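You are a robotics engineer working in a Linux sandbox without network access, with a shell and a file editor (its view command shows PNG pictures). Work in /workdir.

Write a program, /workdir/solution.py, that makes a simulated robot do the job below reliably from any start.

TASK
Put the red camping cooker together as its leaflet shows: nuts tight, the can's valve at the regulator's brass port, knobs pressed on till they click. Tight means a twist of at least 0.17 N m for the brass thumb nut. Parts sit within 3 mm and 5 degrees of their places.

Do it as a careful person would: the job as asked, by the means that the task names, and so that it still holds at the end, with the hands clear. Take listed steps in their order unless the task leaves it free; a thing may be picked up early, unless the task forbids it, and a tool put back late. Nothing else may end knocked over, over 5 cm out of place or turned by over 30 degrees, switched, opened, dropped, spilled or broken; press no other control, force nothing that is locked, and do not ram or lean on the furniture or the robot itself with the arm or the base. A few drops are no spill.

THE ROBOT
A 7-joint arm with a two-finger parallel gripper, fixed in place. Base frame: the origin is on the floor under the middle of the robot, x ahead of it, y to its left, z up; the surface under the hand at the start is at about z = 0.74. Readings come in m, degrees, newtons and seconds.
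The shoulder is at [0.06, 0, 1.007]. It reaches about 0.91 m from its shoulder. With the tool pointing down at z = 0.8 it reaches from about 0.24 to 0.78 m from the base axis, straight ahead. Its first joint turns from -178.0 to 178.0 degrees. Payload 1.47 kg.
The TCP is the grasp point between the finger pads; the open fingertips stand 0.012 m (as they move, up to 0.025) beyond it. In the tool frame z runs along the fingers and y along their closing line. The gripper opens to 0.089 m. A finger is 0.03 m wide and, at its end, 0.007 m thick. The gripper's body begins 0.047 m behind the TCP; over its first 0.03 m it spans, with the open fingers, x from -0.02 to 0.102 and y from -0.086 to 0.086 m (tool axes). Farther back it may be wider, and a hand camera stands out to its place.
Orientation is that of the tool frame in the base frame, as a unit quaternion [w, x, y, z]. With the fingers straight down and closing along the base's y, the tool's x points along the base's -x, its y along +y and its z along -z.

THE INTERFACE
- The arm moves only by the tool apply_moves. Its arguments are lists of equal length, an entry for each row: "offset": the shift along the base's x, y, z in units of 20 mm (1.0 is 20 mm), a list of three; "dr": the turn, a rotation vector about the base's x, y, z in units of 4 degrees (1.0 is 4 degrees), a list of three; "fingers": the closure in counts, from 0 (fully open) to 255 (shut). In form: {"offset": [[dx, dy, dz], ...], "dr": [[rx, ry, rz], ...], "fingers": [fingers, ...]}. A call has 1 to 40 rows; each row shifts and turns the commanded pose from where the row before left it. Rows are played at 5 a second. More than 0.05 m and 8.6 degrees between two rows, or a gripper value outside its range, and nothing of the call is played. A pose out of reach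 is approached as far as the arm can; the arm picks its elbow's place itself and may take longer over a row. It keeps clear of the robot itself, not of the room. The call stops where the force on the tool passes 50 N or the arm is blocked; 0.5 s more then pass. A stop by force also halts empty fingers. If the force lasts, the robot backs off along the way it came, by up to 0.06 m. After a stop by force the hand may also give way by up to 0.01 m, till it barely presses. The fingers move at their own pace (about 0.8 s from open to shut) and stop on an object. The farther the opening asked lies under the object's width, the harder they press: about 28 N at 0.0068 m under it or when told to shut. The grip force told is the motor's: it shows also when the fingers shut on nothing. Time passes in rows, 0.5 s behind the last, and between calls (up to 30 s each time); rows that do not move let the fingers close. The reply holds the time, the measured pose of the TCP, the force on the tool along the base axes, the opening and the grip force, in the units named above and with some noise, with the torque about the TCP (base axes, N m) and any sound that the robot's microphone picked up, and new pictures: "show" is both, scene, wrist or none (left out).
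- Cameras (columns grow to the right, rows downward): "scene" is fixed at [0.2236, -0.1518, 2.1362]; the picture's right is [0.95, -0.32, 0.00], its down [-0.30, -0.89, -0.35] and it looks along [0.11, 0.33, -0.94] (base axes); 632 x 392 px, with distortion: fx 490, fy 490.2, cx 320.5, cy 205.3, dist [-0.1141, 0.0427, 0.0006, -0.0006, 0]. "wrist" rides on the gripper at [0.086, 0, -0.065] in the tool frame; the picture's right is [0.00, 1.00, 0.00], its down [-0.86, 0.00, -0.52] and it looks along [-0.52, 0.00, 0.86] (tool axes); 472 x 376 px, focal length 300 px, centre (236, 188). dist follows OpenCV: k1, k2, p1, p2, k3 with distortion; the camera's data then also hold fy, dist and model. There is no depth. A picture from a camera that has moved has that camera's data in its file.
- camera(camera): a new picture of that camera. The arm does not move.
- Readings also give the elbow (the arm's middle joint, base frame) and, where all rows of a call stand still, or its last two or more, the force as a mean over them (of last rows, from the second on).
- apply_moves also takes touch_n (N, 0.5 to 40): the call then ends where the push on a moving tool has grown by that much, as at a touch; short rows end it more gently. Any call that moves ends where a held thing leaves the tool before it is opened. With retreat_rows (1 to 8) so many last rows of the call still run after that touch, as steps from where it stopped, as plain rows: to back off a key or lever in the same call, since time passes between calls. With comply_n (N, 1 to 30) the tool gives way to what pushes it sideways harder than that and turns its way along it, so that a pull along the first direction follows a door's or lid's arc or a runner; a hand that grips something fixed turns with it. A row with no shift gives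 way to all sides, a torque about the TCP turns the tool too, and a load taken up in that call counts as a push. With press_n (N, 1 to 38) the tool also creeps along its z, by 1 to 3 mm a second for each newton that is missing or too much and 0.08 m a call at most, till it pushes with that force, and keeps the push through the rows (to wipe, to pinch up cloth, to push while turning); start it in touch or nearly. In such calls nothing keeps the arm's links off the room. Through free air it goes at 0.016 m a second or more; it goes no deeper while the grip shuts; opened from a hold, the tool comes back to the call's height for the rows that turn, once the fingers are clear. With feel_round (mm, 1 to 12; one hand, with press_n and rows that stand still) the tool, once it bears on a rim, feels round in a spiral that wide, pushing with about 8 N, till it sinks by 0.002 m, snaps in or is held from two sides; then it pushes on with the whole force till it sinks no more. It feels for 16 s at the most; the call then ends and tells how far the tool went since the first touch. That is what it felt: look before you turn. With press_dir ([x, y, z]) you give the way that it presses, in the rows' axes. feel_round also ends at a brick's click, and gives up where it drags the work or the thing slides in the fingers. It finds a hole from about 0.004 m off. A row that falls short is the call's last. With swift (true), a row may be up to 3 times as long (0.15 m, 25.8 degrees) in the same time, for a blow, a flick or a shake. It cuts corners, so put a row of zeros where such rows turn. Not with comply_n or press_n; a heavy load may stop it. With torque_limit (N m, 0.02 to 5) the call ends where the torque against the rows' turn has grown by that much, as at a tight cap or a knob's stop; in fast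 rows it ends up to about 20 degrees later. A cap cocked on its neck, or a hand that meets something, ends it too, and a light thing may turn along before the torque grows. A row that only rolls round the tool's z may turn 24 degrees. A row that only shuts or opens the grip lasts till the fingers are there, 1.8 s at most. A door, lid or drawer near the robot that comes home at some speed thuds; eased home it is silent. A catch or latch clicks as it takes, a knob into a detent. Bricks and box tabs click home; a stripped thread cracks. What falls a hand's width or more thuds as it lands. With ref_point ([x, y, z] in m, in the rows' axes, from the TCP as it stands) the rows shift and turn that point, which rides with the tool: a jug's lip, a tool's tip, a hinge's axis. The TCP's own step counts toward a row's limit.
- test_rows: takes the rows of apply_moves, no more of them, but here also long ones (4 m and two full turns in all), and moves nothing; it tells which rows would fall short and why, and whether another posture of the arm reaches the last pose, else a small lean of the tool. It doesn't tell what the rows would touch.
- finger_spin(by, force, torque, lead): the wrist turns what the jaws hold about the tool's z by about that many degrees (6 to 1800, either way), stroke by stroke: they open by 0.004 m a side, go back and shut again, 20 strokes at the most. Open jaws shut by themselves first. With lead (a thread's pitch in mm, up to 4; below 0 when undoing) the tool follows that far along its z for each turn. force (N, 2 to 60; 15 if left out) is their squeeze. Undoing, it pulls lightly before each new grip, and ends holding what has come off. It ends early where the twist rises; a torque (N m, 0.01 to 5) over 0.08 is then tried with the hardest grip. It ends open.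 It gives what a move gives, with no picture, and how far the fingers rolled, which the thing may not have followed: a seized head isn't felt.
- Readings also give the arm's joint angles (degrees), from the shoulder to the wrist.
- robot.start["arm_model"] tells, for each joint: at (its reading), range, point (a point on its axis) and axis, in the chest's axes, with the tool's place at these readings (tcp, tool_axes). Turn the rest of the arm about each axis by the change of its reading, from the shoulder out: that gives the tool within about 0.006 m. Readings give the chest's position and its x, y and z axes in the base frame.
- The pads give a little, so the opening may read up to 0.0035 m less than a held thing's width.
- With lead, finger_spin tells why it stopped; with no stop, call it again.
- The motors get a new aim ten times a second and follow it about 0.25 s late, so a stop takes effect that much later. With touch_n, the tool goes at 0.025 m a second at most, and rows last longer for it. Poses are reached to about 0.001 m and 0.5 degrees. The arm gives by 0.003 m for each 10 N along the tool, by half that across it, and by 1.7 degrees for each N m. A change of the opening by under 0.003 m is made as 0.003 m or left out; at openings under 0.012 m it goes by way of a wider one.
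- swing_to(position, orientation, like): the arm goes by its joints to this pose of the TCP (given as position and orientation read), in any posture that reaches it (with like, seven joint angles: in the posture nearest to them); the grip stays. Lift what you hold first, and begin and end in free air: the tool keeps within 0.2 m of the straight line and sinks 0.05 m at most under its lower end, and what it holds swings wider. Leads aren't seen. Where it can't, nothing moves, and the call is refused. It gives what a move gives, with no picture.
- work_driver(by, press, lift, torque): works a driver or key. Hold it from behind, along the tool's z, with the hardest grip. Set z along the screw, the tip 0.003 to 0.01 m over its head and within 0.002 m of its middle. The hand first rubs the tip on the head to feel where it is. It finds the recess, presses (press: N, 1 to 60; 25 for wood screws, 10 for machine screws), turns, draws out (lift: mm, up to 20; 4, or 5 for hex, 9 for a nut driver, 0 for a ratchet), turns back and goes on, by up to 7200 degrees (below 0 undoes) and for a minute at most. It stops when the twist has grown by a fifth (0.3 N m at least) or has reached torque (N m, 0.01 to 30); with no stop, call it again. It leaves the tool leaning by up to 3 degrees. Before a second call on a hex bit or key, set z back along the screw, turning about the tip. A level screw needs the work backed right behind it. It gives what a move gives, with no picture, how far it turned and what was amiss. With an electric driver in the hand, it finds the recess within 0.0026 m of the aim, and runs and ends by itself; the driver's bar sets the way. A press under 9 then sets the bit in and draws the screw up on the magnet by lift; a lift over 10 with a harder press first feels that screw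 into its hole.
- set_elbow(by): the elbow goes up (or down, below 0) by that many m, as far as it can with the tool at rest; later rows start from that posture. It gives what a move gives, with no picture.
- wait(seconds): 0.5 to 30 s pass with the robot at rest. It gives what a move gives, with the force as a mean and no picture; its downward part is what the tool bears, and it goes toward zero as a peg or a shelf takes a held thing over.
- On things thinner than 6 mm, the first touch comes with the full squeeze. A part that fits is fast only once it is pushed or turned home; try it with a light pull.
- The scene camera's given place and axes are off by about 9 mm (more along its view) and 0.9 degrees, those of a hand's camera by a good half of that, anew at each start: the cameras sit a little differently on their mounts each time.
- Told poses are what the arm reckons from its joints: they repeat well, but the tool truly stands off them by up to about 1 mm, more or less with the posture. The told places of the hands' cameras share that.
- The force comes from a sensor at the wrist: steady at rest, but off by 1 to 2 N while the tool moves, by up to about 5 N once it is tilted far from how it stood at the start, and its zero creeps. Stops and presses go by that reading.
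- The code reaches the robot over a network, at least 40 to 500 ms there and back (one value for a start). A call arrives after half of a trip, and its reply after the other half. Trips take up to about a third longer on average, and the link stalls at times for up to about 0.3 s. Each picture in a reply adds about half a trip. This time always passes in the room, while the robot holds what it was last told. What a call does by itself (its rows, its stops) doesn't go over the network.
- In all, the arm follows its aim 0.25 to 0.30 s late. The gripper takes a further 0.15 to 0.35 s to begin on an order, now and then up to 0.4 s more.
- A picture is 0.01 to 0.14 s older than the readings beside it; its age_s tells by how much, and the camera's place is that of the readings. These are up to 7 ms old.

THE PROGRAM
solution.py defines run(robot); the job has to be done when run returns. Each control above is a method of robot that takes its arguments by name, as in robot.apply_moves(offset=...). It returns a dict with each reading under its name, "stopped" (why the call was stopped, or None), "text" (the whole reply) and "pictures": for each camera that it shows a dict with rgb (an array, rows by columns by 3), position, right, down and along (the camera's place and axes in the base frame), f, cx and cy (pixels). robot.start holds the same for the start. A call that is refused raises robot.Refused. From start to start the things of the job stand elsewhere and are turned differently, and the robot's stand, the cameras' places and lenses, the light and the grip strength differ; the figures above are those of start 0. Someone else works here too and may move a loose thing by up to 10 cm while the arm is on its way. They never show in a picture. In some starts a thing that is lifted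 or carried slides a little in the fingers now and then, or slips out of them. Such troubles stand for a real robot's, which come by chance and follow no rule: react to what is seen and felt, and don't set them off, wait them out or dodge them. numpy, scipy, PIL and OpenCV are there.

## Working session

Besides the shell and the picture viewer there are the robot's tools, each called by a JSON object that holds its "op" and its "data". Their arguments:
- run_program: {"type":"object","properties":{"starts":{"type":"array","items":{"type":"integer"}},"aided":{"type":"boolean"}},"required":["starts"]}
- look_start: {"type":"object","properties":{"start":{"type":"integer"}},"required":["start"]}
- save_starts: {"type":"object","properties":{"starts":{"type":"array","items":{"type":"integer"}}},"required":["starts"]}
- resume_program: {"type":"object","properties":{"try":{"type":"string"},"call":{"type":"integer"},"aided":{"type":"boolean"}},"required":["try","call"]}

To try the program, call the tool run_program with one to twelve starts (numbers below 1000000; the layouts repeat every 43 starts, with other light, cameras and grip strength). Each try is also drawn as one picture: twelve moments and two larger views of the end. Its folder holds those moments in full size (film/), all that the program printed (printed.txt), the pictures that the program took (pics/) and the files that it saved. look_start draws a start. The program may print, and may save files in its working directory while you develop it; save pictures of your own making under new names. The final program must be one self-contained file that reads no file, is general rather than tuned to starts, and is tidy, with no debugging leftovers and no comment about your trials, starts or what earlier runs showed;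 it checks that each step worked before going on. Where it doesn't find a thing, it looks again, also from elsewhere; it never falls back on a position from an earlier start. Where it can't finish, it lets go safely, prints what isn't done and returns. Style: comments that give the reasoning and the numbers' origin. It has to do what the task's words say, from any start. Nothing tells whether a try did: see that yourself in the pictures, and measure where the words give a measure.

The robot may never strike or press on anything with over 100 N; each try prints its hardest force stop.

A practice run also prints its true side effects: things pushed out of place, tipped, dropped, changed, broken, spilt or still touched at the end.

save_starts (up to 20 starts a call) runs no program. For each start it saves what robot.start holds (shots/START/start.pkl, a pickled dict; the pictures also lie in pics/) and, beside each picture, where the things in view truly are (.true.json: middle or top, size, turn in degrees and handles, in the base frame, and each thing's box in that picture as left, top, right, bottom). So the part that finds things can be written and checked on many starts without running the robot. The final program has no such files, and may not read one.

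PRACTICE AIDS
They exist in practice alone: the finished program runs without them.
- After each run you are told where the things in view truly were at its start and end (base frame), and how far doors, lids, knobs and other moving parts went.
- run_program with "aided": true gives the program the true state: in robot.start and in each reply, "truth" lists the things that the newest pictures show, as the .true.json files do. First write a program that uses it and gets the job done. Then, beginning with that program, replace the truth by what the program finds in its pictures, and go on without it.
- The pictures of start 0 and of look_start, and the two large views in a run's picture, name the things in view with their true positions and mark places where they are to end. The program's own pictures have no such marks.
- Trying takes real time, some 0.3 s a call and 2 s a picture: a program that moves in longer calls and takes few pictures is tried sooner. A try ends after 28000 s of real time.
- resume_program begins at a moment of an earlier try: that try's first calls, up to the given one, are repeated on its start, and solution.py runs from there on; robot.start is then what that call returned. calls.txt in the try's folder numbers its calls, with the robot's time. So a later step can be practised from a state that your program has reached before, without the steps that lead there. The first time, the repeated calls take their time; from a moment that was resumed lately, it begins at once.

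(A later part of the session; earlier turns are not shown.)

View /workdir/v/a.png

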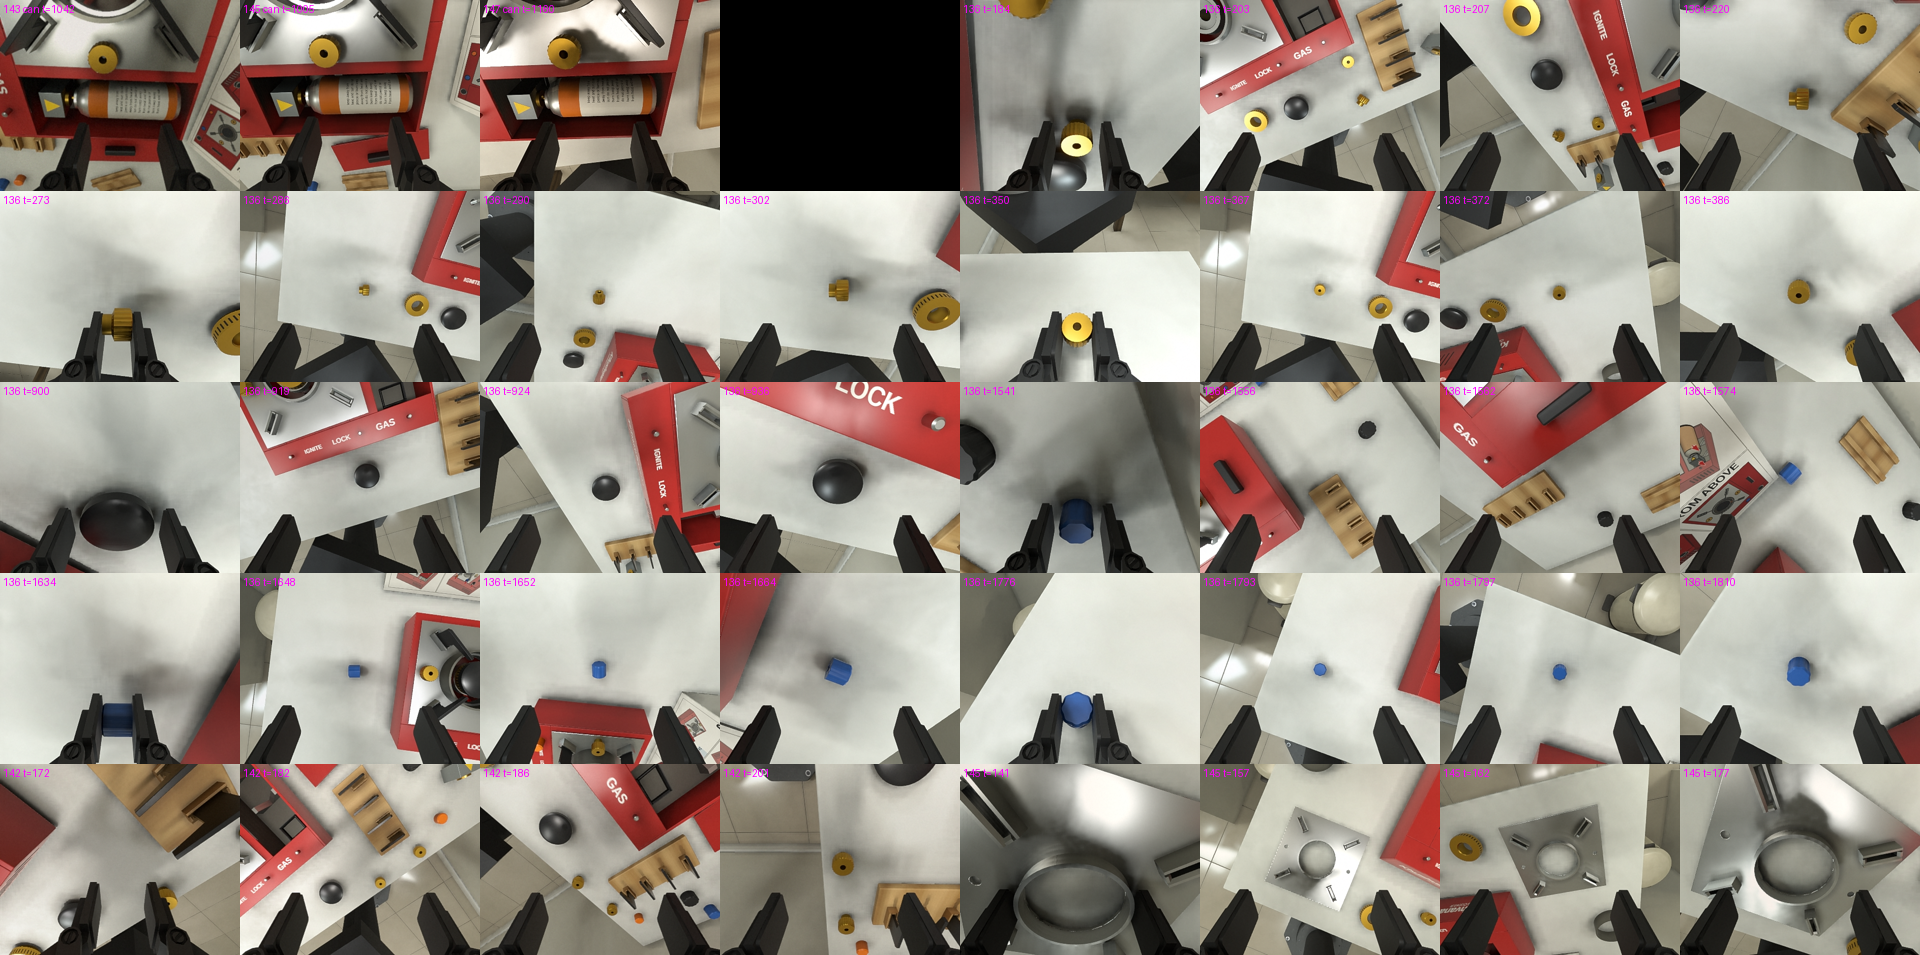

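View /workdir/v/b.png

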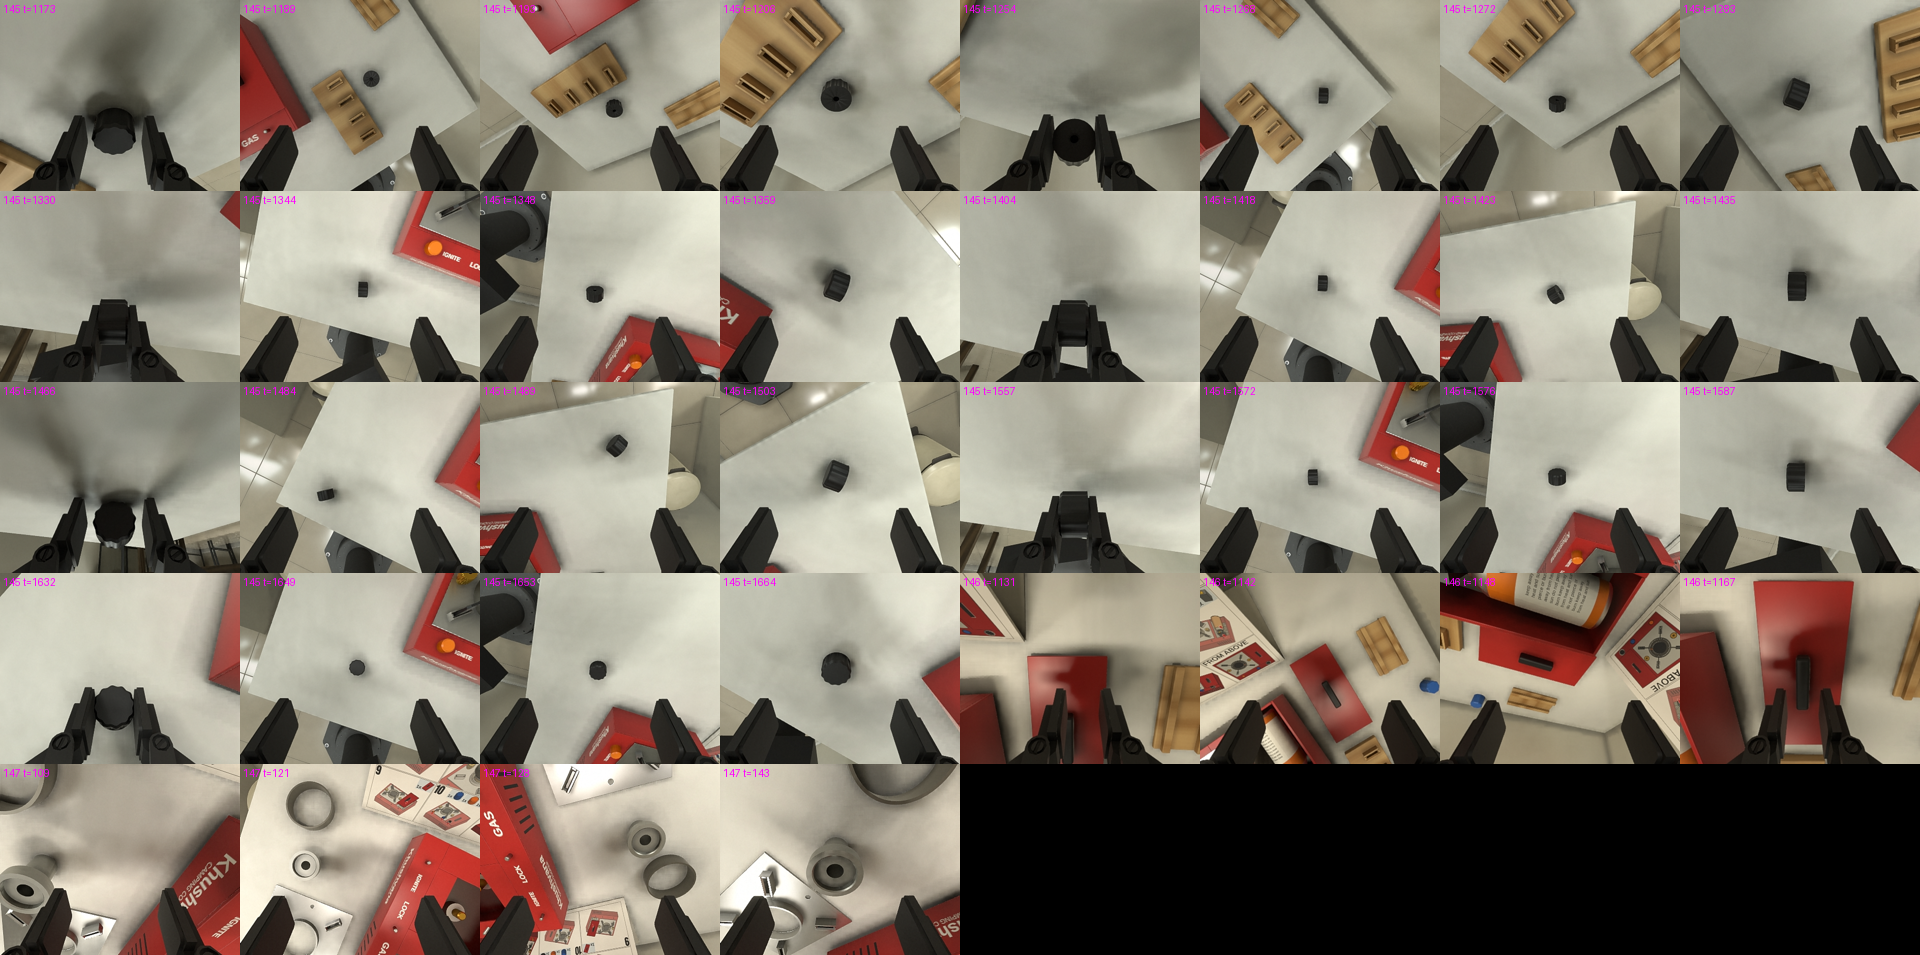

